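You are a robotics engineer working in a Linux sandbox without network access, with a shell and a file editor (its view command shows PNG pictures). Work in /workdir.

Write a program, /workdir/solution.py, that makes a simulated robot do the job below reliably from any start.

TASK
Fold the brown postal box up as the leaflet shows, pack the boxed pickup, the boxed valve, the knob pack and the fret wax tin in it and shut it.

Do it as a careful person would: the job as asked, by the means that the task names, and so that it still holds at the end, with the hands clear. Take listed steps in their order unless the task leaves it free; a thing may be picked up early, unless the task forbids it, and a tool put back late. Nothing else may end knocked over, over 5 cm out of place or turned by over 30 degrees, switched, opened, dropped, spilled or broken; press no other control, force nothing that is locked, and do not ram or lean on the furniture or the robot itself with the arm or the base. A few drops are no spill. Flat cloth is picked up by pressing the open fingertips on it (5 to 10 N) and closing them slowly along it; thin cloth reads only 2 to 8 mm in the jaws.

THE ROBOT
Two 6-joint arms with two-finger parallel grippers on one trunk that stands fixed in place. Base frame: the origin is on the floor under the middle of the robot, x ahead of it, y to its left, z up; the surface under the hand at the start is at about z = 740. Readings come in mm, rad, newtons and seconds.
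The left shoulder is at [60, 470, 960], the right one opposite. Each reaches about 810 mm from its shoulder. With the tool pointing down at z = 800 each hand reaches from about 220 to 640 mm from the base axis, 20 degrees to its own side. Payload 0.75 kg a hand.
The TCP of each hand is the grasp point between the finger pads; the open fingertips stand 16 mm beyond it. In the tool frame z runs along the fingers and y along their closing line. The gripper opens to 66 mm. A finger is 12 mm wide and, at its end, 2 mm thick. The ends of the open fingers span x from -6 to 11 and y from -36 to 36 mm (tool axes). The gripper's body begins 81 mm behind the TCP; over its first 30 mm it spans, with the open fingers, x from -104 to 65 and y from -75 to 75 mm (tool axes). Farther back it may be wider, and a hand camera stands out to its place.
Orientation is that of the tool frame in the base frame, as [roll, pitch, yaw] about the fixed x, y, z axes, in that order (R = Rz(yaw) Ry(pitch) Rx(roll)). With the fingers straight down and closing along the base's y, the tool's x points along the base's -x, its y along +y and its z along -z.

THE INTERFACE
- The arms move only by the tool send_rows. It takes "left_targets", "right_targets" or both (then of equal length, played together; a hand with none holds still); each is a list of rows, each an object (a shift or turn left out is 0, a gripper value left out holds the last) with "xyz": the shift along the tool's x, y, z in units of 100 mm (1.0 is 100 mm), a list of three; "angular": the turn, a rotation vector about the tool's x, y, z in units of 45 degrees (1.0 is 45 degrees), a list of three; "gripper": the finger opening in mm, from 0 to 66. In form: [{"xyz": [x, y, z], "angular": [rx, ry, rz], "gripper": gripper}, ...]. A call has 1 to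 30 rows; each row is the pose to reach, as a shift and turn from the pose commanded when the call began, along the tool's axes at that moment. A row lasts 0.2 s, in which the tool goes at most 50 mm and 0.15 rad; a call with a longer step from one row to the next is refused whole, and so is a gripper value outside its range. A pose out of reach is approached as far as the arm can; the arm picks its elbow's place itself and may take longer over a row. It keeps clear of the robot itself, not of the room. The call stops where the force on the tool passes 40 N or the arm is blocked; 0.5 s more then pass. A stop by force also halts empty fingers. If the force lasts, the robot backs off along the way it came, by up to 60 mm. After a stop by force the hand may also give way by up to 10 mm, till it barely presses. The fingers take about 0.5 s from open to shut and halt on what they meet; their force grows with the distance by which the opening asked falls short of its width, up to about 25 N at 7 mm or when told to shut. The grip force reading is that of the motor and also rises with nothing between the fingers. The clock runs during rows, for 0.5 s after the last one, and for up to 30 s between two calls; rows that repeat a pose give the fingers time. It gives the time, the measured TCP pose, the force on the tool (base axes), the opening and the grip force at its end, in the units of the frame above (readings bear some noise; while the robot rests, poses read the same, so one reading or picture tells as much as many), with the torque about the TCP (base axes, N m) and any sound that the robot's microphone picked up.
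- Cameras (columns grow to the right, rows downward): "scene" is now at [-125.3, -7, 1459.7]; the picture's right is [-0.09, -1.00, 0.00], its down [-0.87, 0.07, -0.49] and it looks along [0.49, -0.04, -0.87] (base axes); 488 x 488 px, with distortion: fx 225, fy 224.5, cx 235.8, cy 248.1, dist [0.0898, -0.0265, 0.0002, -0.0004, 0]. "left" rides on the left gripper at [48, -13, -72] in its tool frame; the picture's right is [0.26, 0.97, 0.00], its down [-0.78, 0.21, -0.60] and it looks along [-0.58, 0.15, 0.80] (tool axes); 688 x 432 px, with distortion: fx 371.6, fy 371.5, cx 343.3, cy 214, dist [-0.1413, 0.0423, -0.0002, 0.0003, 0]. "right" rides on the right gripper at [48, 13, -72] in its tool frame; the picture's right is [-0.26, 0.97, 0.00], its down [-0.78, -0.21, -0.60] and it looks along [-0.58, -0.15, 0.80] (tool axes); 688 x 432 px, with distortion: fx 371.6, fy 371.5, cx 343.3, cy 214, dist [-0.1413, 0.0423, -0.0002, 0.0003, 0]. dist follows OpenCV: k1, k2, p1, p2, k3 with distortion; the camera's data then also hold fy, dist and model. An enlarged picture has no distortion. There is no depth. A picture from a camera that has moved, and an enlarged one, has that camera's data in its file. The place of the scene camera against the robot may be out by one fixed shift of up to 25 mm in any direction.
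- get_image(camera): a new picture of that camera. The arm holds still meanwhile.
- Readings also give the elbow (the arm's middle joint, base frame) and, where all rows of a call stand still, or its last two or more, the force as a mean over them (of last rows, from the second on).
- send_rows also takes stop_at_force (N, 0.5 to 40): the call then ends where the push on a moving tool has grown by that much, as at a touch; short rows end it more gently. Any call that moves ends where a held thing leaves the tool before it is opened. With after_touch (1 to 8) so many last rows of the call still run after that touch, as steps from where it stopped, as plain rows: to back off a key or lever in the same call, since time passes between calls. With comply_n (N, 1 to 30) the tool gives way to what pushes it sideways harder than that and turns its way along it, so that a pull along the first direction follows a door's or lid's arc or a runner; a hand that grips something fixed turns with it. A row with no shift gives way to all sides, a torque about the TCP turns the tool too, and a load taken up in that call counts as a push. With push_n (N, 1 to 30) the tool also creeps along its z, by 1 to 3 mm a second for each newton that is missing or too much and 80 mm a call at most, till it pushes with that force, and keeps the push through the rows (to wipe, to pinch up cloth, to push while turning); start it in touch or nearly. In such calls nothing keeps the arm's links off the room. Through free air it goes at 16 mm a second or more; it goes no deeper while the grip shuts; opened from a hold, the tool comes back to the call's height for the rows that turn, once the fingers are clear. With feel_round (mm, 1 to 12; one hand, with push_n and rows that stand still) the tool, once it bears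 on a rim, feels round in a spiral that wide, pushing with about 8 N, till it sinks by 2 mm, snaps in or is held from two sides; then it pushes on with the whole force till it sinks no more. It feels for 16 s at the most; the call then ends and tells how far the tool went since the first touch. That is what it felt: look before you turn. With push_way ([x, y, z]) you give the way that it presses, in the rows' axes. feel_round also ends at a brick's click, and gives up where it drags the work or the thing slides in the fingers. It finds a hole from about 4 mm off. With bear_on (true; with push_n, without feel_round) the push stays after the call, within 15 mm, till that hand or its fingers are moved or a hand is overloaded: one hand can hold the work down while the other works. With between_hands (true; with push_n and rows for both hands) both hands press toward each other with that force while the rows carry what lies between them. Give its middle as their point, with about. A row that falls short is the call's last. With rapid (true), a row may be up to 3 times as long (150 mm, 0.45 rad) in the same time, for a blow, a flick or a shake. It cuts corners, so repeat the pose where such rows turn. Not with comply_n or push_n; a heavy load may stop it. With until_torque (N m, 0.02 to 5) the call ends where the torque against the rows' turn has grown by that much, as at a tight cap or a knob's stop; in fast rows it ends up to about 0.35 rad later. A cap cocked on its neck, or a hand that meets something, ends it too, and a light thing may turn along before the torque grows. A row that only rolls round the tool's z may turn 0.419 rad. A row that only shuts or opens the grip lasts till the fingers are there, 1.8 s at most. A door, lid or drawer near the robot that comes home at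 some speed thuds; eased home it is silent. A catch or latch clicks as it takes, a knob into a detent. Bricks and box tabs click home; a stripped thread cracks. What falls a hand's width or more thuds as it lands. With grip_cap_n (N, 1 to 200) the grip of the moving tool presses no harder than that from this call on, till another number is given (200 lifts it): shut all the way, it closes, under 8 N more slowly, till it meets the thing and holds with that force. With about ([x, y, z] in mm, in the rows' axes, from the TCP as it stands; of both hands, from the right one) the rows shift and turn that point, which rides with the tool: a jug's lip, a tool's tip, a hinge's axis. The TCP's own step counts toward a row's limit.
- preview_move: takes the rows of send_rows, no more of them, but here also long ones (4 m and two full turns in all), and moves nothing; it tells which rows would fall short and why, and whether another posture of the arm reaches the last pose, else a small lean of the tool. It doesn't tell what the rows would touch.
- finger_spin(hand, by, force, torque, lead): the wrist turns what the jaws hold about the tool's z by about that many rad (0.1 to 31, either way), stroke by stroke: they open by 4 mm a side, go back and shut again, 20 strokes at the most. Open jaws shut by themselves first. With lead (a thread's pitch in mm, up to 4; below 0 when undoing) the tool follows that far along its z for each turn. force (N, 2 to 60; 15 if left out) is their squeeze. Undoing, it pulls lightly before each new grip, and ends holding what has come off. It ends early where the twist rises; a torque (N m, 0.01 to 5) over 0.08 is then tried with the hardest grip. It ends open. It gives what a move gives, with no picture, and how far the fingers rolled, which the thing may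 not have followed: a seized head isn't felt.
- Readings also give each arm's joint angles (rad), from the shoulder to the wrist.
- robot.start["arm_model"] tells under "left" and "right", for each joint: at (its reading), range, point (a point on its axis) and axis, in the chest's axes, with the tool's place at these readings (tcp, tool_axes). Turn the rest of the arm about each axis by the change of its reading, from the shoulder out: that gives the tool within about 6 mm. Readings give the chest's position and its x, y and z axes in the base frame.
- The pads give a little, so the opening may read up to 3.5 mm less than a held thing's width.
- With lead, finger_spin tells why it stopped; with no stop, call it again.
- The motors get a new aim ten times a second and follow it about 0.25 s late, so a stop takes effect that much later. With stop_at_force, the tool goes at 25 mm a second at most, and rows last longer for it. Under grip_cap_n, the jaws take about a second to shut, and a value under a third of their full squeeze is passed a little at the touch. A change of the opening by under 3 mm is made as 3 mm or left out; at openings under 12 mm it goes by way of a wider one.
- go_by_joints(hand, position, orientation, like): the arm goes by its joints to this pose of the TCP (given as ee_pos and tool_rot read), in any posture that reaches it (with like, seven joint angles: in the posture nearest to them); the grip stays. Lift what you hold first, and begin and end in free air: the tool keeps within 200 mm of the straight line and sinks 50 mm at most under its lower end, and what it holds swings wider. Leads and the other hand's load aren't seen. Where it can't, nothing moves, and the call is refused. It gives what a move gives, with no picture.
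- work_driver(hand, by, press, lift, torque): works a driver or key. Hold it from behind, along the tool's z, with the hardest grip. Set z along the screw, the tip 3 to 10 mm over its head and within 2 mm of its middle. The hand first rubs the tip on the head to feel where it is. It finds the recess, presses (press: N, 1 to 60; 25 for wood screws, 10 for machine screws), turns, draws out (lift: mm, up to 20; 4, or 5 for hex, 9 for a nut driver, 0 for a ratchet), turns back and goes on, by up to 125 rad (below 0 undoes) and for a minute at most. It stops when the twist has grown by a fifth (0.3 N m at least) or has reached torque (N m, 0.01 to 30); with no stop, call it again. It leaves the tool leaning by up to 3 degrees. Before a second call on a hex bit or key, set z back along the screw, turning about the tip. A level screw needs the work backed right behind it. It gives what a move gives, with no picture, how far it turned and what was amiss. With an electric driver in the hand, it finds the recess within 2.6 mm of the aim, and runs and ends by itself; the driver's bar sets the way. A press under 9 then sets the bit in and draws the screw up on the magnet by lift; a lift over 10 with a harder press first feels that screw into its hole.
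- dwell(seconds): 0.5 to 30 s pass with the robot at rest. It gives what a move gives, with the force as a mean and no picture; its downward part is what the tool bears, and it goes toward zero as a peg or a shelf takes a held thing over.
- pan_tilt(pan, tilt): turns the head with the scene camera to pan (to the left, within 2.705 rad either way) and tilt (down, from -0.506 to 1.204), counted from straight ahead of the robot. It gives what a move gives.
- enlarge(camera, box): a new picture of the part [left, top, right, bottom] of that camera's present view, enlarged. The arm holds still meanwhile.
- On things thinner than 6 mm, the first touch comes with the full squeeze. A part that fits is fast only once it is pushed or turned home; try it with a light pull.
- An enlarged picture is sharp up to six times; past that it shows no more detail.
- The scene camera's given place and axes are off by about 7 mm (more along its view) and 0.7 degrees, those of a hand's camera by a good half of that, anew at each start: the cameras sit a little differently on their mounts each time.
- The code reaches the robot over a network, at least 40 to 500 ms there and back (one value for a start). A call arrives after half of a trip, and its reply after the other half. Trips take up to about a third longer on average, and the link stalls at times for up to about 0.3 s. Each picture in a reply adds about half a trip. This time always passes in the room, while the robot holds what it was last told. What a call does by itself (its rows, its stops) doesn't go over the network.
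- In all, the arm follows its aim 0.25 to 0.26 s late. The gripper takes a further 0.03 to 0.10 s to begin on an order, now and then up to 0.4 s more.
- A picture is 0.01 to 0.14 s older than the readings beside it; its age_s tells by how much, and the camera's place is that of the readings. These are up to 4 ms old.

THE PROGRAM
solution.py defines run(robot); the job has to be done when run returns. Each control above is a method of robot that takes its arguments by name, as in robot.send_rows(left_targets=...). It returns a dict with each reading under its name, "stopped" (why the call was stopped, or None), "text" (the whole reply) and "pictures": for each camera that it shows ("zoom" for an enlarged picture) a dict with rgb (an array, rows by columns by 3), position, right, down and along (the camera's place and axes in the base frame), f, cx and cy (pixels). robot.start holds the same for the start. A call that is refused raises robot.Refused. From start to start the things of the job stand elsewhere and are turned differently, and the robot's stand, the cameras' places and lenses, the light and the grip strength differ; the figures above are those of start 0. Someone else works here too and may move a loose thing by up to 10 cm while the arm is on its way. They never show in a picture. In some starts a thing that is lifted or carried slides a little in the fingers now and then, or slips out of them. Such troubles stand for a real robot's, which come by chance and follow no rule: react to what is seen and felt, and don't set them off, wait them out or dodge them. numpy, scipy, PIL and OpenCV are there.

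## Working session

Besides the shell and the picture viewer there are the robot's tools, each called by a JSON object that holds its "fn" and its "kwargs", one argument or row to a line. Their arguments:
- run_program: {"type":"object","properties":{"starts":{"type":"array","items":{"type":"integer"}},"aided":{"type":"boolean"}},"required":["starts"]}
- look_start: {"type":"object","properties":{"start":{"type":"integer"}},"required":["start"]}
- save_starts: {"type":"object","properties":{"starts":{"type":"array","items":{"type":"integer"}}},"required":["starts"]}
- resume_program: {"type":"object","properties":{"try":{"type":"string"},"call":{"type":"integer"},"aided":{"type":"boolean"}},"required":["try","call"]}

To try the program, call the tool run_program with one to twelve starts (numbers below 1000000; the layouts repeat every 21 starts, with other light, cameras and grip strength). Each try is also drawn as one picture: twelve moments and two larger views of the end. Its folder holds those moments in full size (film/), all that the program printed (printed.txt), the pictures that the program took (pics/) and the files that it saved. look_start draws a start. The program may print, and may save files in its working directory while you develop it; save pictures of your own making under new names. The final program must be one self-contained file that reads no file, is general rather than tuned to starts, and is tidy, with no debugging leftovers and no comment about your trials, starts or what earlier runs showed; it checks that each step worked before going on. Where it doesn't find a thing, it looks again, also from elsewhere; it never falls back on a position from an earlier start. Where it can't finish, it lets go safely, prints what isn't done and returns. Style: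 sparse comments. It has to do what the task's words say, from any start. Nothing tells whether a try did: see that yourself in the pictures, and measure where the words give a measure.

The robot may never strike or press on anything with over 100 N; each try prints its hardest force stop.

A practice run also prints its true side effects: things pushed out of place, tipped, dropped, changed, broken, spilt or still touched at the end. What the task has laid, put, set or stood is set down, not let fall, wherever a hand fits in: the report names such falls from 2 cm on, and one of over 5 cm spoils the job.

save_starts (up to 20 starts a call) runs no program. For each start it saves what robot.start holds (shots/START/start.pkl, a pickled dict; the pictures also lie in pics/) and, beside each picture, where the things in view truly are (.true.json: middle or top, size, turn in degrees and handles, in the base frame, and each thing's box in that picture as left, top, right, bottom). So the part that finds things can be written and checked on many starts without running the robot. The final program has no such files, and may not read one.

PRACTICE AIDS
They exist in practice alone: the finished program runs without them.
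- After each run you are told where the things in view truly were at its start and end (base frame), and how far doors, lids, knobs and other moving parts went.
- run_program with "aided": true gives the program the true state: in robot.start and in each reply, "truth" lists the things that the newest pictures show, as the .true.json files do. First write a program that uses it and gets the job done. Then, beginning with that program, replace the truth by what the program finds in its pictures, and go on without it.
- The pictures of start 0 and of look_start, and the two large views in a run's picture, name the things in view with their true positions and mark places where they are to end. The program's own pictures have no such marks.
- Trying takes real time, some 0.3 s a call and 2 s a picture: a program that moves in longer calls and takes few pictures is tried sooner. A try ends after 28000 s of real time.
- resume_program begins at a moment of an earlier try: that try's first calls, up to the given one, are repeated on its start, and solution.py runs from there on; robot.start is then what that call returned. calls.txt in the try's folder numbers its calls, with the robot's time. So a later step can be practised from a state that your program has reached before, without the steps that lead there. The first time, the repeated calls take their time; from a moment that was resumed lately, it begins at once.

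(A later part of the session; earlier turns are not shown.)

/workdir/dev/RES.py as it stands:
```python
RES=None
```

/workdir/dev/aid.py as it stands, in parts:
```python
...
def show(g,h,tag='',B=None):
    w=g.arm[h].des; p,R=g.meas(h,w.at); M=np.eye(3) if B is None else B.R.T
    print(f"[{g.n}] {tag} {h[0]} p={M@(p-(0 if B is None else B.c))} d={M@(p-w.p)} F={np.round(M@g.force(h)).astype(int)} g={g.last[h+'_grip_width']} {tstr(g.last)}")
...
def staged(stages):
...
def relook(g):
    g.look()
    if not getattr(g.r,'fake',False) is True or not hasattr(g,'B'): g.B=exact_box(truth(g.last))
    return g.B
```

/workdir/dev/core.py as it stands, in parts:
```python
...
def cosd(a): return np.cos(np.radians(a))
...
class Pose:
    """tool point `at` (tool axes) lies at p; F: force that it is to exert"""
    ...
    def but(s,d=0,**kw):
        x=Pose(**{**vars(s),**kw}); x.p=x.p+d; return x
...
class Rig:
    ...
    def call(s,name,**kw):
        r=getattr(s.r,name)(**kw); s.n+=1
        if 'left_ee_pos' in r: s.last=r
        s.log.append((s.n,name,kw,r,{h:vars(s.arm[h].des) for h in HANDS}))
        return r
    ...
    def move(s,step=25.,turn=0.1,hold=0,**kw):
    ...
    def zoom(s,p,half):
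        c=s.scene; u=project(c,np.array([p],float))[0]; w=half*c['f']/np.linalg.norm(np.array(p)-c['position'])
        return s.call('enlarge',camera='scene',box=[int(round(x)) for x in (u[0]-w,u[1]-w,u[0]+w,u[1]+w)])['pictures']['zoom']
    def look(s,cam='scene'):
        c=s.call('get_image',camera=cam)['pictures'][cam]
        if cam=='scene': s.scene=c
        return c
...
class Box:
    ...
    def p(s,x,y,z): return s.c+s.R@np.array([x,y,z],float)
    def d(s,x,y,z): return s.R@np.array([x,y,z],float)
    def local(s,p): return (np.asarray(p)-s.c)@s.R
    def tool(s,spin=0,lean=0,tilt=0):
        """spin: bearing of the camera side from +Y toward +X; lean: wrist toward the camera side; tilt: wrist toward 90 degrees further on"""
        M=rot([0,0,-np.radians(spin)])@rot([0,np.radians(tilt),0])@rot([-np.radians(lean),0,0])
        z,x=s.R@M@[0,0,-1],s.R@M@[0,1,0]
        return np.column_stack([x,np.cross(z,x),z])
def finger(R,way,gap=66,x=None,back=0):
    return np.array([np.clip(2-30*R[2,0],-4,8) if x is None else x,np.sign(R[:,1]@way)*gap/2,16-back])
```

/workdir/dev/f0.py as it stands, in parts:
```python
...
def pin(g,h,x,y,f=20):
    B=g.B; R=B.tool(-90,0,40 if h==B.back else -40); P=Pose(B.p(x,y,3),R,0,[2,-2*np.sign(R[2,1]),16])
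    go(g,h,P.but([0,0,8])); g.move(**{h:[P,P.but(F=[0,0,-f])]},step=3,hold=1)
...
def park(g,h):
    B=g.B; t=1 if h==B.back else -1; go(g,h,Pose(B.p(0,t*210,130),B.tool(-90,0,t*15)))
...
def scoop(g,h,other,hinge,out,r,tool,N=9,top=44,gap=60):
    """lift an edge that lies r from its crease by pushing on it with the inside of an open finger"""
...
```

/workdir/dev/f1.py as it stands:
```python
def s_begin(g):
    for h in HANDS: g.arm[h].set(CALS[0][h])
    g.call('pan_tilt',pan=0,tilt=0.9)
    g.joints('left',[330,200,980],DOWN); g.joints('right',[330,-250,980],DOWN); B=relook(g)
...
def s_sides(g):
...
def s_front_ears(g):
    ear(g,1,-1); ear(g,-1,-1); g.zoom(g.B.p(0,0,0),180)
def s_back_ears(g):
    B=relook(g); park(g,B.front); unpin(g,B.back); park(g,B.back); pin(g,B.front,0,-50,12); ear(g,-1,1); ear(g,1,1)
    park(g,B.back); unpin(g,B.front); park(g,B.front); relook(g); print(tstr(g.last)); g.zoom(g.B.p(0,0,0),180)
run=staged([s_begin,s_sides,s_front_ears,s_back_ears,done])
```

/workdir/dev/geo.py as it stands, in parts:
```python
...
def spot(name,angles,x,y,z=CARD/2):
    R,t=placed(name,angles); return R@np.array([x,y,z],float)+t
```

View /workdir/pics/m.png

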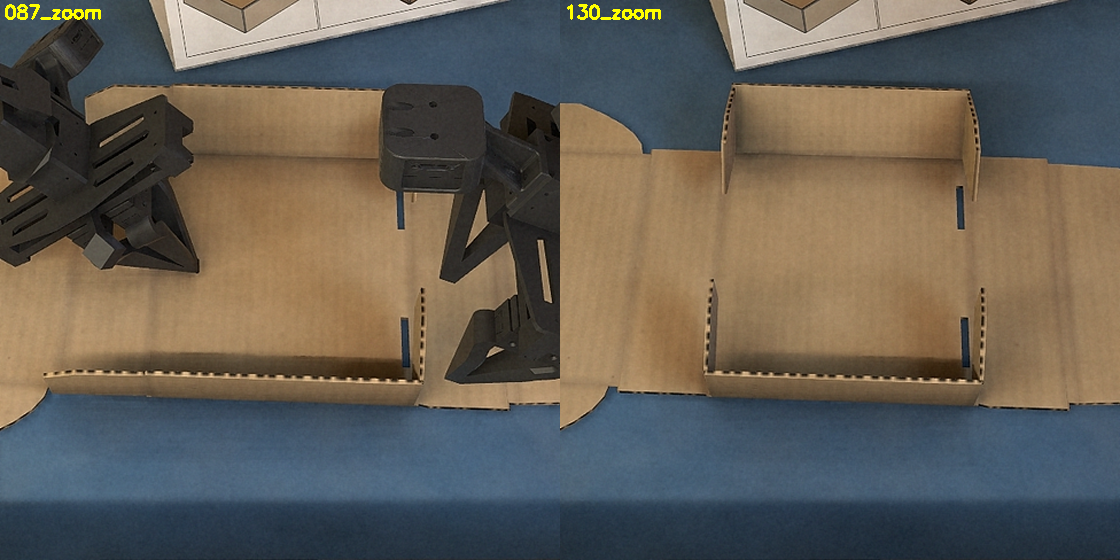

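```bash
cd /workdir/dev
python3 - <<'E'
t=open('f1.py').read()
t=t[:t.index('run=staged')]+'''def roll(B,phi,beta,r,x=0,off=0):
    return B.p(*spot('inner',{'front':phi,'top':beta/2,'inner':beta/2},x,-134.4-r,-off))
def s_front_lift(g):
    B=relook(g); F,L=B.front,B.back; g.ang.update({('side',-1):73,('side',1):73}); pin(g,L,0,45); out=B.d(0,-1,0)
    scoop(g,F,L,B.p(0,-138,0),out,55.4,lambda a:B.tool(-90,5,min(a,25)-8),N=8,top=52); B=relook(g); show(g,F,'scooped',B)
    R=B.tool(-90,0,-42); W=Pose(B.p(0,-200,2),R,60,finger(R,out,60))
    g.move(**{F:[g.arm[F].des.but(p=B.p(0,-204,14)),W.but(p=B.p(0,-204,14))]}); g.move(**{F:[W,W.but(p=B.p(0,-186,2))]},step=5); show(g,F,'under',B)
    for path in (((3,14,47),(12,18,43),(25,22,42)),((40,28,40),(55,35,38),(70,42,34)),((82,46,28),(88,48,26))):
        g.move(**{F:[W.but(p=roll(B,*x)) for x in path]},step=8); show(g,F,path[-1],B)
    g.call('dwell',seconds=8); g.zoom(B.p(0,-60,30),150)
    g.move(**{F:[W.but(p=roll(B,*x)) for x in ((70,42,30),(50,30,34),(35,20,40))]+[W.but(p=B.p(0,-185,70))]},step=12); show(g,F,'rest',B); g.ang.update(front=50,top=14,inner=14)
def s_front_roll(g):
    B=relook(g); F,L=B.front,B.back; inward=B.d(0,1,0)
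    def two(phi,beta,r,tilt,gap=None,off=0):
        R=B.tool(-90,0,-tilt); p=roll(B,phi,beta,r,off=off)
        if gap is None: gap=(B.local(p)[1]+83.3)/cosd(tilt)
        return Pose(p,R,gap,finger(R,inward,gap))
    g.move(**{F:g.arm[F].des.but(p=B.p(0,-200,70),grip=30)}); g.move(**{F:two(35,15,24,45,30)})
    for path in (((50,26,24,45,30),(70,36,24,45,32),(90,48,24,45,34)),((90,65,30,40),(90,80,33,30),(90,95,35,22)),((90,115,35,15),(90,135,35,8),(90,155,35,3)),((90,165,35,0),(90,175,35,0))):
        g.move(**{F:[two(*x) for x in path]},step=7,hold=1); g.look(); show(g,F,path[-1],B)
    g.ang.update({'front':90,'top':90,'inner':90,('side',-1):90,('side',1):90})
    P=g.arm[F].des; C=Pose(B.p(0,-78,20),P.R,6,[2,0,16]); g.move(**{F:C},hold=4); show(g,F,'pinch',B); g.zoom(B.p(0,-60,30),150)
    g.move(**{F:C.but(grip=0)},hold=4); show(g,F,'pinch',B); g.call('dwell',seconds=10)
    g.move(**{F:C.but(grip=40)},hold=3); show(g,F,'open',B); g.move(**{F:C.but([0,0,70],grip=40)}); park(g,F); g.look(); show(g,F,'done',B); g.zoom(B.p(0,-30,30),150)
run=staged([s_begin,s_sides,s_front_ears,s_back_ears,s_front_lift,s_front_roll,done])
'''
open('f1.py','w').write(t)
E
python3 res.py 021_start0 4; ./b.sh core.py geo.py aid.py cals.py RES.py f0.py f1.py; python3 fake.py 0 2>&1 | sed -n '/stage 4/,$p' | cut -c1-120
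```

```text
call 105
== stage 4 s_front_lift call 99
== stage 5 s_front_roll call 117
  #121 s_front_roll r.fing-inner:-1 r.fing-top:2
  #123 s_front_roll r.fing-inner:-1
  #125 s_front_roll r.fing-inner:3
  #129 s_front_roll r.fing-front:-1 r.fing-top:1 r.fing-inner:-1
  #131 s_front_roll r.fing-front:-1 r.fing-top:-0 r.fing-inner:-1
== stage 6 done call 138
```

```bash
cd /workdir; ls dev; ls runs | tail -5
```

```text
RES.py
a10.py
a11.py
a12.py
a3.py
a4.py
a5.py
a6.py
a7.py
a8.py
a9.py
aid.py
b.sh
cal.pkl
cals.py
clear.py
core.py
e1.py
e2.py
e3.py
e4.py
e5.py
e6.py
e7.py
e8.py
f0.py
f1.py
fake.py
g1.py
g2.py
geo.py
kin.py
lib0.py
mont.py
obs.pkl
outline.py
rect.py
res.py
rig2.py
top.py
017_start0
018_start0
019_start0
020_start0
021_start0
```

```bash
cd /workdir/dev; cat core.py geo.py aid.py
```

```text
import numpy as np, cv2, pickle
from scipy.spatial.transform import Rotation as Rot
np.set_printoptions(precision=1, suppress=True, linewidth=170)
HANDS=('left','right')
def rpy(v): return Rot.from_euler('xyz', v).as_matrix()
def to_rpy(R): return Rot.from_matrix(R).as_euler('xyz')
def rv(R): return Rot.from_matrix(R).as_rotvec()
def rot(v): return cv2.Rodrigues(np.array(v,float))[0]
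def unit(v): v=np.asarray(v,float); return v/np.linalg.norm(v)
def frame(z,y):
    z=unit(z); y=np.asarray(y,float); y=unit(y-z*(y@z)); return np.column_stack([np.cross(y,z),y,z])
def sind(a): return np.sin(np.radians(a))
def cosd(a): return np.cos(np.radians(a))
DOWN=frame([0,0,-1],[0,1,0])
USED=[0,1,3,4,5,6]
KP=np.array([135,300,250,60,60,14.])
class Chain:
    def __init__(s,model,err=np.zeros(12)):
        chest=np.array([0,0,960.]); pt=np.array(model['point'])[USED]+chest; Q=rot(err[9:12])
        place=lambda p:(p-pt[1])@Q.T+pt[1]+err[6:9]
        s.at=np.array(model['at'])[USED]-err[:6]; s.lim=np.array(model['range'])[USED]
        s.pt=place(pt); s.ax=np.array([Q@unit(model['axis'][i]) for i in USED])
        s.p0=place(np.array(model['tcp'])+chest)
        U,_,V=np.linalg.svd(np.array(model['tool_axes']).T); s.R0=Q@U@V
    def fk(s,q,full=False):
        R=np.eye(3); t=np.zeros(3); pts=[]; axs=[]
        for a,o,d in zip(s.ax,s.pt,q-s.at):
            pts.append(R@o+t); axs.append(R@a)
            Q=rot(a*d); t=t+R@(o-Q@o); R=R@Q
        p=R@s.p0+t
        if not full: return p,R@s.R0
        pts=np.array(pts); axs=np.array(axs)
        return p,R@s.R0,np.vstack([np.cross(axs,p-pts).T,axs.T]),pts
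    def ik(s,p,R,q,n=40):
        q=np.array(q,float); W=np.array([1,1,1,200,200,200.])
        for _ in range(n):
            a,A,J,_=s.fk(q,True); e=np.r_[p-a,rv(R@A.T)]*W
            if e@e<1e-4: break
            J=J*W[:,None]; d=np.linalg.solve(J.T@J+np.eye(6)*(1+0.02*min(e@e,1e4)),J.T@e)
            q=np.clip(q+d*min(1,0.5/np.abs(d).max()),s.lim[:,0],s.lim[:,1])
        return q,np.sqrt(e@e)
def qof(r,h): return np.array(r[h+'_joint angles'])[USED]
class Pose:
    """tool point `at` (tool axes) lies at p; F: force that it is to exert"""
    def __init__(s,p,R,grip=None,at=(0,0,0),F=(0,0,0)):
        s.p=np.array(p,float); s.R=R; s.grip=grip; s.at=np.array(at,float); s.F=np.array(F,float)
    @property
    def tcp(s): return s.p-s.R@s.at
    def but(s,d=0,**kw):
        x=Pose(**{**vars(s),**kw}); x.p=x.p+d; return x
class Arm:
    def __init__(s,name,start):
        s.name=name; s.model=start['arm_model'][name]; s.nom=Chain(s.model); s.set(np.zeros(18))
        s.qd=qof(start,name); s.cmd=s.nom.fk(s.qd); s.off=np.zeros(6); s.des=Pose(*s.ch.fk(s.qd),66.)
    def set(s,err): s.err=np.array(err,float); s.ch=Chain(s.model,s.err)
    def band(s,q):
        p,R,J,pts=s.nom.fk(q,True); ax=J[3:].T
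        lev=lambda j,c: np.cross(c-pts[j],[0,0,-1])@ax[j]/1000
        hand=(pts[4]+p)/2
        g3,g4=-0.06*lev(3,hand),-0.045*lev(4,hand)
        up=np.array([0.0027,-0.0012,0.001,0.005+g3,0.0043+g4,0.003])
        dn=np.array([-0.0037,-0.0205-0.07*lev(1,pts[2])-0.013*lev(1,pts[4]),-0.0137,-0.002+g3,-0.0036+g4,-0.006])
        return dn,up
    def aim(s,w):
        q,e=s.ch.ik(w.tcp,w.R,s.qd)
        if e>3: raise RuntimeError(f'IK MISS {s.name} {w.p} {e:.1f} {np.round(q,2).tolist()}')
        s.off=np.clip(s.off+8*(q-s.qd),*s.band(q)); s.qd=q; s.des=w
        J=s.ch.fk(q,True)[2]; tau=J.T@np.r_[w.F,np.cross(w.R@w.at,w.F)]/1000
        return s.nom.fk(q+s.off+tau/KP)
    def posture(s,p,R):
        w=np.asarray(p)-200*R[:,2]; sh=s.ch.pt[1]; sg=1 if s.name=='right' else -1
        q=np.array([sg*np.arctan2(w[1]-sh[1],w[0]-sh[0]),0.5,1.3,0,1.2,0]); best=None
        for q6 in (0,1.6,-1.6):
            q[5]=q6; x,e=s.ch.ik(p,R,q); c=e+abs(x[3])+(5 if x[4]<0 else 0)
            if best is None or c<best[0]: best=(c,x,e)
        return best[1:]
    def camera(s,c,q):
        p0,R0=s.nom.fk(q); p1,R1=s.ch.fk(q); T=R1@rot(s.err[15:])@R0.T
        return dict(c,position=p1+R1@(R0.T@(c['position']-p0)+s.err[12:15]),**{k:T@c[k] for k in('right','down','along')})
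class Rig:
    def __init__(s,robot):
        s.r=robot; s.last=robot.start; s.n=0; s.log=[]; s.arm={h:Arm(h,robot.start) for h in HANDS}
    def call(s,name,**kw):
        r=getattr(s.r,name)(**kw); s.n+=1
        if 'left_ee_pos' in r: s.last=r
        s.log.append((s.n,name,kw,r,{h:vars(s.arm[h].des) for h in HANDS}))
        return r
    def meas(s,h,at=(0,0,0)):
        p,R=s.arm[h].ch.fk(qof(s.last,h)); return p+R@np.array(at,float),R
    def force(s,h): return np.array(s.last[h+'_ft_force'])
    def sync(s,h):
        a=s.arm[h]; a.qd=qof(s.last,h); p,R=s.meas(h,a.des.at); a.des=a.des.but(p=p,R=R,F=(0,0,0))
        qc,_=a.nom.ik(*a.cmd,a.qd); a.off=np.clip(qc-a.qd,*a.band(a.qd))
    def joints(s,h,p,R,**kw):
        r=s.call('go_by_joints',hand=h,position=[float(x) for x in p],orientation=[float(x) for x in to_rpy(R)],**kw)
        s.arm[h].cmd=(np.array(p,float),R); s.sync(h); return r
    def move(s,step=25.,turn=0.1,hold=0,**kw):
        ways={h:kw.pop(h) for h in HANDS if h in kw}
        ways={h:(w if isinstance(w,list) else [w]) for h,w in ways.items()}; rows={h:[] for h in ways}
        for i in range(max(len(w) for w in ways.values())):
            legs={}
            for h,w in ways.items():
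                a,b=s.arm[h].des,w[min(i,len(w)-1)]
                legs[h]=(a.but(p=a.tcp+a.R@b.at,at=b.at),b if b.grip is not None else b.but(grip=a.grip))
            k=int(np.ceil(max(max(1,np.linalg.norm(b.p-a.p)/step,np.linalg.norm(rv(a.R.T@b.R))/turn,np.linalg.norm(b.F-a.F)/6) for a,b in legs.values())-1e-6))
            for h,(a,b) in legs.items():
                w=rv(a.R.T@b.R)
                for t in np.arange(1,k+1)/k:
                    x=Pose(a.p+(b.p-a.p)*t,a.R@rot(w*t),a.grip+(b.grip-a.grip)*t,b.at,a.F+(b.F-a.F)*t)
                    rows[h].append((*s.arm[h].aim(x),x.grip))
        fine={h:[] for h in rows}
        for i in range(len(next(iter(rows.values())))):
            legs={h:(fine[h][-1] if i else s.arm[h].cmd,rows[h][i]) for h in rows}
            k=int(max(max(np.linalg.norm(b[0]-a[0])/48,np.linalg.norm(rv(a[1].T@b[1]))/.145) for a,b in legs.values()))+1
            for h,(a,b) in legs.items(): fine[h]+=[(a[0]+(b[0]-a[0])*t,a[1]@rot(rv(a[1].T@b[1])*t),b[2]) for t in np.arange(1,k+1)/k]
        rows=fine
        for h in rows: rows[h]+=[rows[h][-1]]*hold
        for a in range(0,len(next(iter(rows.values()))),30):
            args={}
            for h in rows:
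                p0,R0=s.arm[h].cmd
                args[h+'_targets']=[{'xyz':(R0.T@(p-p0)/100).tolist(),'angular':(rv(R0.T@R)/(np.pi/4)).tolist(),'gripper':float(np.clip(g,0,66))} for p,R,g in rows[h][a:a+30]]
                s.arm[h].cmd=rows[h][a:a+30][-1][:2]
            r=s.call('send_rows',**args,**kw)
            x=[t for t in r['text'].split('\n') if not t.startswith(('stops so','left_','right_','t:','chest','head','left joints','right joints'))]
            if x: print('NOTE',s.n,x)
            if r['stopped']:
                print('STOP',r['stopped'])
                for h in rows: s.arm[h].cmd=s.arm[h].nom.fk(qof(r,h)); s.sync(h)
                break
        return r
    def transit(s,**kw):
        ways={}
        for h in HANDS:
            if h in kw:
                t=kw.pop(h); a=s.arm[h]; q,e=a.posture(t.tcp,t.R)
                if e>2: raise RuntimeError(f'unreachable {h} {t.p} {e}')
                ways[h]=(a,q,t)
        n=max(int(np.abs(q-a.qd).max()/0.07)+1 for a,q,t in ways.values())
        return s.move(**{h:[Pose(*a.ch.fk(a.qd+(q-a.qd)*k/n),t.grip) for k in range(1,n)]+[t] for h,(a,q,t) in ways.items()},step=36,turn=0.125,**kw)
    def zoom(s,p,half):
        c=s.scene; u=project(c,np.array([p],float))[0]; w=half*c['f']/np.linalg.norm(np.array(p)-c['position'])
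        return s.call('enlarge',camera='scene',box=[int(round(x)) for x in (u[0]-w,u[1]-w,u[0]+w,u[1]+w)])['pictures']['zoom']
    def look(s,cam='scene'):
        c=s.call('get_image',camera=cam)['pictures'][cam]
        if cam=='scene': s.scene=c
        return c
def project(c,P):
    Rc=np.array([c['right'],c['down'],c['along']]); q=(np.asarray(P,float)-c['position'])@Rc.T
    x=q[...,0]/q[...,2]; y=q[...,1]/q[...,2]
    if 'dist' in c:
        k1,k2,p1,p2,k3=c['dist']; r2=x*x+y*y; k=1+r2*(k1+r2*(k2+r2*k3))
        x,y=x*k+2*p1*x*y+p2*(r2+2*x*x),y*k+p1*(r2+2*y*y)+2*p2*x*y
    return np.stack([c['f']*x+c['cx'],c.get('fy',c['f'])*y+c['cy']],-1)
class Box:
    """X: away from the robot, Y: toward the lid, Z: up"""
    def __init__(s,c,yaw):
        s.c=np.array([c[0],c[1],740.]); s.yaw=yaw; s.R=rot([0,0,yaw]); s.sg=1 if np.cos(yaw)>0 else -1; s.R[:,0]*=s.sg
        s.front,s.back=('right','left')[::s.sg]
    def p(s,x,y,z): return s.c+s.R@np.array([x,y,z],float)
    def d(s,x,y,z): return s.R@np.array([x,y,z],float)
    def local(s,p): return (np.asarray(p)-s.c)@s.R
    def tool(s,spin=0,lean=0,tilt=0):
        """spin: bearing of the camera side from +Y toward +X; lean: wrist toward the camera side; tilt: wrist toward 90 degrees further on"""
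        M=rot([0,0,-np.radians(spin)])@rot([0,np.radians(tilt),0])@rot([-np.radians(lean),0,0])
        z,x=s.R@M@[0,0,-1],s.R@M@[0,1,0]
        return np.column_stack([x,np.cross(z,x),z])
def finger(R,way,gap=66,x=None,back=0):
    return np.array([np.clip(2-30*R[2,0],-4,8) if x is None else x,np.sign(R[:,1]@way)*gap/2,16-back])
CARD=2.9
def both(half): return half+[(-x,y) for x,y in half[::-1]]
def panels():
    """name: parent, a point of its crease, the way it lies from there, outline"""
    P={'base':(None,(0,0),(0,1),both([(96.6,-81.6),(96.6,81.7)])),
       'front':('base',(0,-81.6),(0,-1),both([(98,-81.6),(98,-134.4)])),
       'top':('front',(0,-134.4),(0,-1),both([(94.5,-134.4),(94.2,-141.4)])),
       'inner':('top',(0,-141.4),(0,-1),both([(94.2,-141.4),(91.7,-193.4),(72,-193.4),(70,-196.3),(38,-196.3),(36,-193.4)])),
       'back':('base',(0,81.7),(0,1),both([(99.3,81.7),(99.3,134.7)])),
       'lid':('back',(0,134.7),(0,1),both([(92.4,134.7),(92.4,287.5)])),
       'flap':('lid',(0,287.5),(0,1),both([(87,287.5),(75,332.1)]))}
    for s in (-1,1):
        m=lambda pts,t=1:[(s*x,t*y) for x,y in pts]
        P['side',s]=('base',(s*96.6,0),(s,0),m([(96.6,-78.2),(149.7,-78.2),(149.7,78.2),(96.6,78.2)]))
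        P['wing',s]=('lid',(s*91.8,0),(s,0),m([(92.4,140.6),(100.3,141.9),(109.6,148.2),(118.9,158.3),(127.9,172.5),(136.6,189.7),(136.6,263.2),(92.4,280.4)]))
        for t in (-1,1): P['ear',s,t]=(('side',s),(0,t*78.2),(0,t),m([(99.3,78.2),(148,78.2),(148,118),(137,138.3),(99.3,138.3)],t))
    return P
PANELS=panels()
def placed(name,angles):
    """turn and shift that take a panel from the flat blank to its folded place, in box axes"""
    parent,(x,y),(u,v),_=PANELS[name]
    if parent is None: return np.eye(3),np.zeros(3)
    R,t=placed(parent,angles); Q=rot(np.radians(angles.get(name,0))*np.array([v,-u,0.])); o=np.array([x,y,CARD/2])
    return R@Q,t+R@(o-Q@o)
def spot(name,angles,x,y,z=CARD/2):
    R,t=placed(name,angles); return R@np.array([x,y,z],float)+t
SHORT={'left side':'Ls','right side':'Rs','left front ear':'Lfe','right front ear':'Rfe','left back ear':'Lbe','right back ear':'Rbe','front wall':'fw','wall top':'wt','inner wall':'iw','back wall':'bw','lid':'lid','left lid wing':'Lw','right lid wing':'Rw','lid flap':'fl'}
def truth(r): return {t['name'].replace('brown postal box ',''):t for t in r.get('truth',[])}
def tstr(r):
    t=truth(r); b=t.get('brown postal box')
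    return ("box=%.0f,%.0f,%.0f,%.0f,%.0f "%(*b['centre'],b['yaw'],b['tilt']) if b else '')+' '.join(f"{v}={t[k]['now']:.0f}" for k,v in SHORT.items() if k in t and abs(t[k]['now'])>0.5)
def exact_box(th):
    b=th['brown postal box']; loc={'left side':(-96.6,0),'right side':(96.6,0),'front wall':(0,-81.6),'back wall':(0,81.7)}
    if all(abs(th[k]['now'])<2 for k in('back wall','lid') if k in th): loc.update({'lid':(0,134.7),'lid flap':(0,287.5),'left lid wing':(-91.8,211.4),'right lid wing':(91.8,211.4)})
    A=np.array([(0,0)]+[v for k,v in loc.items() if k in th]); Z=np.array([b['centre'][:2]]+[th[k]['pivot'][:2] for k in loc if k in th])
    a,z=(A-A.mean(0))@[1,1j],(Z-Z.mean(0))@[1,1j]; yaw=np.angle((z*a.conj()).sum())
    return Box(Z.mean(0)-rot([0,0,yaw])[:2,:2]@A.mean(0),yaw)
def show(g,h,tag='',B=None):
    w=g.arm[h].des; p,R=g.meas(h,w.at); M=np.eye(3) if B is None else B.R.T
    print(f"[{g.n}] {tag} {h[0]} p={M@(p-(0 if B is None else B.c))} d={M@(p-w.p)} F={np.round(M@g.force(h)).astype(int)} g={g.last[h+'_grip_width']} {tstr(g.last)}")
def guarded(f):
    def run(robot):
        g=Rig(robot)
        pickle.dump({k:v for k,v in robot.start.items() if k!='pictures'},open('start.pkl','wb'))
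        try: f(robot,g)
        except RuntimeError as e: print("ERR",e)
        finally: pickle.dump(g.log,open('log.pkl','wb'))
    return run
def staged(stages):
    @guarded
    def run(robot,g):
        first=0; g.ang={}
        if RES:
            first=RES['stage']; g.n=RES['n']; g.ang=RES['ang']
            for h in HANDS:
                a=g.arm[h]; d=RES[h]; a.set(d['err']); a.qd=np.array(d['qd']); a.off=np.array(d['off']); a.cmd=tuple(map(np.array,d['cmd'])); a.des=Pose(**{k:np.array(v) if k!='grip' else v for k,v in d['des'].items()})
            g.look()
        snaps={}
        for i,f in enumerate(stages):
            if i<first: continue
            L=lambda v:np.asarray(v).tolist()
            snaps[i]=dict(stage=i,n=g.n,ang=dict(g.ang),**{h:dict(err=L(a.err),qd=L(a.qd),off=L(a.off),cmd=[L(x) for x in a.cmd],des={k:L(v) for k,v in vars(a.des).items()}) for h,a in g.arm.items()})
            pickle.dump(snaps,open('snaps.pkl','wb')); print('== stage',i,f.__name__,'call',g.n)
            f(g)
    return run
def done(g): pass
def relook(g):
    g.look()
    if not getattr(g.r,'fake',False) is True or not hasattr(g,'B'): g.B=exact_box(truth(g.last))
    return g.B
```

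```bash
cd /workdir/dev; cat f0.py f1.py RES.py res.py; cat b.sh
```

```text
UP=np.array([0,0,1.])
def go(g,h,P,z=100):
    a=g.arm[h].des; top=lambda w:w.but([0,0,max(0,740+z-w.p[2])],F=(0,0,0))
    g.move(**{h:[top(a),top(P)]}); return g.move(**{h:P})
def shoulder_spin(g,h,p):
    d=g.B.local(g.arm[h].ch.pt[1])-g.B.local(p); return np.degrees(np.arctan2(d[0],d[1]))
def pin(g,h,x,y,f=20):
    B=g.B; R=B.tool(-90,0,40 if h==B.back else -40); P=Pose(B.p(x,y,3),R,0,[2,-2*np.sign(R[2,1]),16])
    go(g,h,P.but([0,0,8])); g.move(**{h:[P,P.but(F=[0,0,-f])]},step=3,hold=1)
def unpin(g,h,up=70):
    P=g.arm[h].des.but(F=[0,0,0]); g.move(**{h:[P,P.but([0,0,4]),P.but([0,0,up])]})
def park(g,h):
    B=g.B; t=1 if h==B.back else -1; go(g,h,Pose(B.p(0,t*210,130),B.tool(-90,0,t*15)))
def drag(g,T):
    B=g.B; W={}
    for h,y in ((B.front,-40),(B.back,210)):
        x=np.clip(T.c[0]-B.p(0,y,0)[0],-60,60); R=T.tool(-90,0,30 if h==B.back else -30)
        W[h]=(x,y,Pose(B.p(x,y,3),R,0,[2,-2*np.sign(R[2,1]),16]))
    g.transit(**{h:w[2].but([0,0,90]) for h,w in W.items()}); g.move(**{h:w[2].but([0,0,8]) for h,w in W.items()})
    g.move(**{h:[w[2],w[2].but(F=[0,0,-6])] for h,w in W.items()},step=3,hold=1)
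    turn=(T.yaw-B.yaw+np.pi)%(2*np.pi)-np.pi; m0,m1=B.p(0,70,0),T.p(0,70,0); way={h:[] for h in W}
    for t in np.linspace(0,1,6)[1:]:
        M=Box([0,0],B.yaw+turn*t); M.c=m0+(m1-m0)*t-M.d(0,70,0)
        for h,(x,y,P) in W.items(): way[h].append(P.but(p=M.p(x,y,3),F=[0,0,-6]))
    g.move(**way,step=8,hold=1)
    g.move(**{h:[w[-1].but(F=[0,0,0]),w[-1].but([0,0,5],F=[0,0,0]),w[-1].but([0,0,70],F=[0,0,0])] for h,w in way.items()})
    if g.r.fake is True if hasattr(type(g.r),'fake') else False: g.B=T
def scoop(g,h,other,hinge,out,r,tool,N=9,top=44,gap=60):
    """lift an edge that lies r from its crease by pushing on it with the inside of an open finger"""
    R=tool(0); at=finger(R,out,gap); P=g.arm[other].des; arc=lambda th,r:hinge+r*(out*cosd(th)+UP*sind(th))
    go(g,h,Pose(arc(0,r+6)+8*UP,R,gap,at))
    for attempt in range(5):
        W=Pose(arc(0,r+6),R,gap,at); E=W.but(p=arc(0,r))
        g.move(**{h:[W,W.but(F=-4*UP),E.but(F=-4*UP),E.but(F=-N*out-4*UP)],other:[P]*3+[P.but(F=P.F+out*N*.8)]},step=3,hold=1); show(g,h,'edge',g.B)
        hinge=hinge+out*((g.meas(h,at)[0]-hinge)@out-r)
        g.move(**{h:[W.but(p=arc(th,r),R=tool(max(0,th-7)),F=-N*(arc(th,1)-hinge)+2*(arc(th+90,1)-hinge)) for th in (3,6,10,*np.linspace(15,top,7))]},step=5,turn=.06)
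        d=g.meas(h,at)[0]-hinge; show(g,h,f'r={np.hypot(d@out,d[2]):.1f} a={np.degrees(np.arctan2(d[2],d@out)):.0f}',g.B)
        held=g.last[h+'_grip_width']>gap+.6 or hasattr(type(g.r),'fake'); T=g.arm[h].des.but(F=[0,0,0])
        g.move(**{h:[T.but(p=arc(top,r+3)),T.but(p=arc(top-5,r+9)),W.but(p=arc(top-18,r+12)),W.but(p=arc(8,r+9))],other:P},step=8,turn=.06)
        if held: return W
    raise RuntimeError('scoop')
def side(g,s):
    B=relook(g); F,L=B.front,B.back; y=-45
    R=lambda a:B.tool(180,14+a/5,8-a) if s<0 else B.tool(180,40-a*.6,a-5)
    W=scoop(g,F,L,B.p(s*96.6,-42,0),B.d(s,0,0),53,R)
    B=relook(g); arc=lambda th,r,e=0,dz=0:W.but(p=B.p(s*(96.6+r*cosd(th)+e*sind(th)),y,1.5+r*sind(th)-e*cosd(th)+dz))
    g.move(**{F:[arc(8,62)]+[arc(th,53,0,-11) for th in (15,25,35,45,55,65)]+[arc(th,42,1.5) for th in (80,95,110,125,137)]},step=7,hold=1); show(g,F,'over',B)
    g.call('dwell',seconds=18); g.ang['side',s]=79
    g.move(**{F:[arc(th,42,1.5) for th in (125,105,85)]+[arc(72,46)]},step=12); show(g,F,'rest',B)
def ear(g,sx,sy,over=148):
    B=relook(g); h=B.front if sy<0 else B.back; ang=dict(g.ang); ang['side',sx]=80; name=('ear',sx,sy); out=B.d(sx,0,0)
    R=B.tool(180 if sy<0 else 0,(25 if sx<0 else 38))
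    def touch(a,r,z,gap,way,off=0):
        ang[name]=a; p=B.p(*spot(name,ang,sx*(96.6+z),sy*(78.2+r),-off))
        return Pose(p,R,gap,finger(R,way*out,gap))
    first=[touch(0,42,16,48,1,18)]+[touch(a,42,16,48,1) for a in (0,20,40,60,80,100)]
    go(g,h,first[0],70); g.move(**{h:first},step=7,hold=1); show(g,h,'first',B)
    g.move(**{h:[touch(a,42,16,48,1) for a in (80,60,40)]+[touch(22,46,16,56,1)]},step=12); show(g,h,'back',B); g.ang[name]=48
    second=[touch(12,46,18,60,-1)]+[touch(a,42,18,66,-1) for a in (40,60,80,100,120,135,over)]
    ang[name]=0; wall=B.p(*spot(('side',sx),ang,sx*(96.6+40),0,0)); gap=(wall-second[-1].p)@out
    second.append(touch(over,42,18,gap,-1))
    go(g,h,second[0],62); g.move(**{h:second},step=7,hold=1); show(g,h,'pinch',B)
    g.call('dwell',seconds=15); g.ang[name]=88
    g.move(**{h:second[-2:2:-1]+[touch(70,44,20,66,-1)]},step=10); show(g,h,'rest',B); g.move(**{h:g.arm[h].des.but([0,0,50])})
def s_begin(g):
    for h in HANDS: g.arm[h].set(CALS[0][h])
    g.call('pan_tilt',pan=0,tilt=0.9)
    g.joints('left',[330,200,980],DOWN); g.joints('right',[330,-250,980],DOWN); B=relook(g)
    drag(g,Box([414,-28],0)); park(g,B.front); relook(g); print(tstr(g.last))
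def s_sides(g):
    B=relook(g); pin(g,B.back,0,58); side(g,-1); park(g,B.front); side(g,1)
def s_front_ears(g):
    ear(g,1,-1); ear(g,-1,-1); g.zoom(g.B.p(0,0,0),180)
def s_back_ears(g):
    B=relook(g); park(g,B.front); unpin(g,B.back); park(g,B.back); pin(g,B.front,0,-50,12); ear(g,-1,1); ear(g,1,1)
    park(g,B.back); unpin(g,B.front); park(g,B.front); relook(g); print(tstr(g.last)); g.zoom(g.B.p(0,0,0),180)
def roll(B,phi,beta,r,x=0,off=0):
    return B.p(*spot('inner',{'front':phi,'top':beta/2,'inner':beta/2},x,-134.4-r,-off))
def s_front_lift(g):
    B=relook(g); F,L=B.front,B.back; g.ang.update({('side',-1):73,('side',1):73}); pin(g,L,0,45); out=B.d(0,-1,0)
    scoop(g,F,L,B.p(0,-138,0),out,55.4,lambda a:B.tool(-90,5,min(a,25)-8),N=8,top=52); B=relook(g); show(g,F,'scooped',B)
    R=B.tool(-90,0,-42); W=Pose(B.p(0,-200,2),R,60,finger(R,out,60))
    g.move(**{F:[g.arm[F].des.but(p=B.p(0,-204,14)),W.but(p=B.p(0,-204,14))]}); g.move(**{F:[W,W.but(p=B.p(0,-186,2))]},step=5); show(g,F,'under',B)
    for path in (((3,14,47),(12,18,43),(25,22,42)),((40,28,40),(55,35,38),(70,42,34)),((82,46,28),(88,48,26))):
        g.move(**{F:[W.but(p=roll(B,*x)) for x in path]},step=8); show(g,F,path[-1],B)
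    g.call('dwell',seconds=8); g.zoom(B.p(0,-60,30),150)
    g.move(**{F:[W.but(p=roll(B,*x)) for x in ((70,42,30),(50,30,34),(35,20,40))]+[W.but(p=B.p(0,-185,70))]},step=12); show(g,F,'rest',B); g.ang.update(front=50,top=14,inner=14)
def s_front_roll(g):
    B=relook(g); F,L=B.front,B.back; inward=B.d(0,1,0)
    def two(phi,beta,r,tilt,gap=None,off=0):
        R=B.tool(-90,0,-tilt); p=roll(B,phi,beta,r,off=off)
        if gap is None: gap=(B.local(p)[1]+83.3)/cosd(tilt)
        return Pose(p,R,gap,finger(R,inward,gap))
    g.move(**{F:g.arm[F].des.but(p=B.p(0,-200,70),grip=30)}); g.move(**{F:two(35,15,24,45,30)})
    for path in (((50,26,24,45,30),(70,36,24,45,32),(90,48,24,45,34)),((90,65,30,40),(90,80,33,30),(90,95,35,22)),((90,115,35,15),(90,135,35,8),(90,155,35,3)),((90,165,35,0),(90,175,35,0))):
        g.move(**{F:[two(*x) for x in path]},step=7,hold=1); g.look(); show(g,F,path[-1],B)
    g.ang.update({'front':90,'top':90,'inner':90,('side',-1):90,('side',1):90})
    P=g.arm[F].des; C=Pose(B.p(0,-78,20),P.R,6,[2,0,16]); g.move(**{F:C},hold=4); show(g,F,'pinch',B); g.zoom(B.p(0,-60,30),150)
    g.move(**{F:C.but(grip=0)},hold=4); show(g,F,'pinch',B); g.call('dwell',seconds=10)
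    g.move(**{F:C.but(grip=40)},hold=3); show(g,F,'open',B); g.move(**{F:C.but([0,0,70],grip=40)}); park(g,F); g.look(); show(g,F,'done',B); g.zoom(B.p(0,-30,30),150)
run=staged([s_begin,s_sides,s_front_ears,s_back_ears,s_front_lift,s_front_roll,done])
RES={'stage': 4, 'n': 105, 'ang': {('side', -1): 79, ('side', 1): 79, ('ear', 1, -1): 88, ('ear', -1, -1): 88, ('ear', -1, 1): 88, ('ear', 1, 1): 88}, 'left': {'err': [-0.00808, 0.0029, 0.00279, 0.02384, -0.00408, -0.06635, -0.08945, 1.4375, -0.4449, -0.00458, -0.0027, 0.0009, -0.46745, 0.73707, 3.07135, -0.00713, 0.00101, 0.00254], 'qd': [0.5981178795566655, 0.44161891715888046, 1.6240223073870568, 0.24809033012700438, 0.9593786931178362, 0.46726542743254695], 'off': [-0.0037, -0.03904269072816097, 0.001, -0.0009391204143945971, 0.003845704505896993, 0.003], 'cmd': [[430.09015526488844, 171.4033007764558, 887.338925625233], [[-0.9997604653272363, -0.00014776490989906022, 0.021885843237129003], [-0.00576306400590828, 0.9664645074748537, -0.25673555048853564], [-0.021113954199357562, -0.2568001829378608, -0.9662338572939506]]], 'des': {'p': [428.099994610677, 172.43484882070845, 870.0], 'R': [[-0.9990833202396967, 0.04134928908245489, -0.011079508617244733], [0.042807934063956, 0.9650403816341547, -0.25858179092229394], [7.576083808569306e-17, -0.25881904510252085, -0.9659258262890679]], 'grip': 66.0, 'at': [0.0, 0.0, 0.0], 'F': [0.0, 0.0, 0.0]}}, 'right': {'err': [-0.00254, 0.00293, 0.00821, -0.00078, 0.03301, -0.02053, 9.97883, 2.25619, 1.52492, 0.00206, -0.00343, -0.00028, -4.80258, -2.70059, 4.07654, -0.00114, -0.00416, -0.00093], 'qd': [0.4662439147283793, 0.256451921663813, 1.925327448951104, 0.30757129722946175, 0.8149343365241161, 0.3340838585777721], 'off': [-0.0037, -0.03479023014722641, 0.001, -0.0009223865899653208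, 0.00376787533843218, 0.003], 'cmd': [[410.81144173943676, -245.89303496225511, 884.9153351683054], [[-0.9956727301483091, 0.05515543043074336, 0.07479099499948101], [0.07423662335787844, 0.9562043418466196, 0.2831292644466292], [-0.05589935770143941, 0.28745631864279086, -0.9561611405411197]]], 'des': {'p': [410.12066230381544, -247.18014567996408, 870.0], 'R': [[-0.9990833202396968, 0.04134928908245438, 0.011079508617244936], [0.04280793406395646, 0.9650403816341551, 0.25858179092229405], [2.493840519649037e-16, 0.25881904510252074, -0.9659258262890679]], 'grip': 0.0, 'at': [0.0, 0.0, 0.0], 'F': [0.0, 0.0, 0.0]}}}
import sys,pickle
if len(sys.argv)<2: open('/workdir/dev/RES.py','w').write('RES=None\n')
else:
    s=pickle.load(open(f'/workdir/runs/{sys.argv[1]}/snaps.pkl','rb'))[int(sys.argv[2])]; print('call',s['n'])
    open('/workdir/dev/RES.py','w').write('RES='+repr(s).replace('np.float64','float')+'\n')
#!/bin/bash
cd /workdir/dev; cat "$@" > /workdir/solution.py
```

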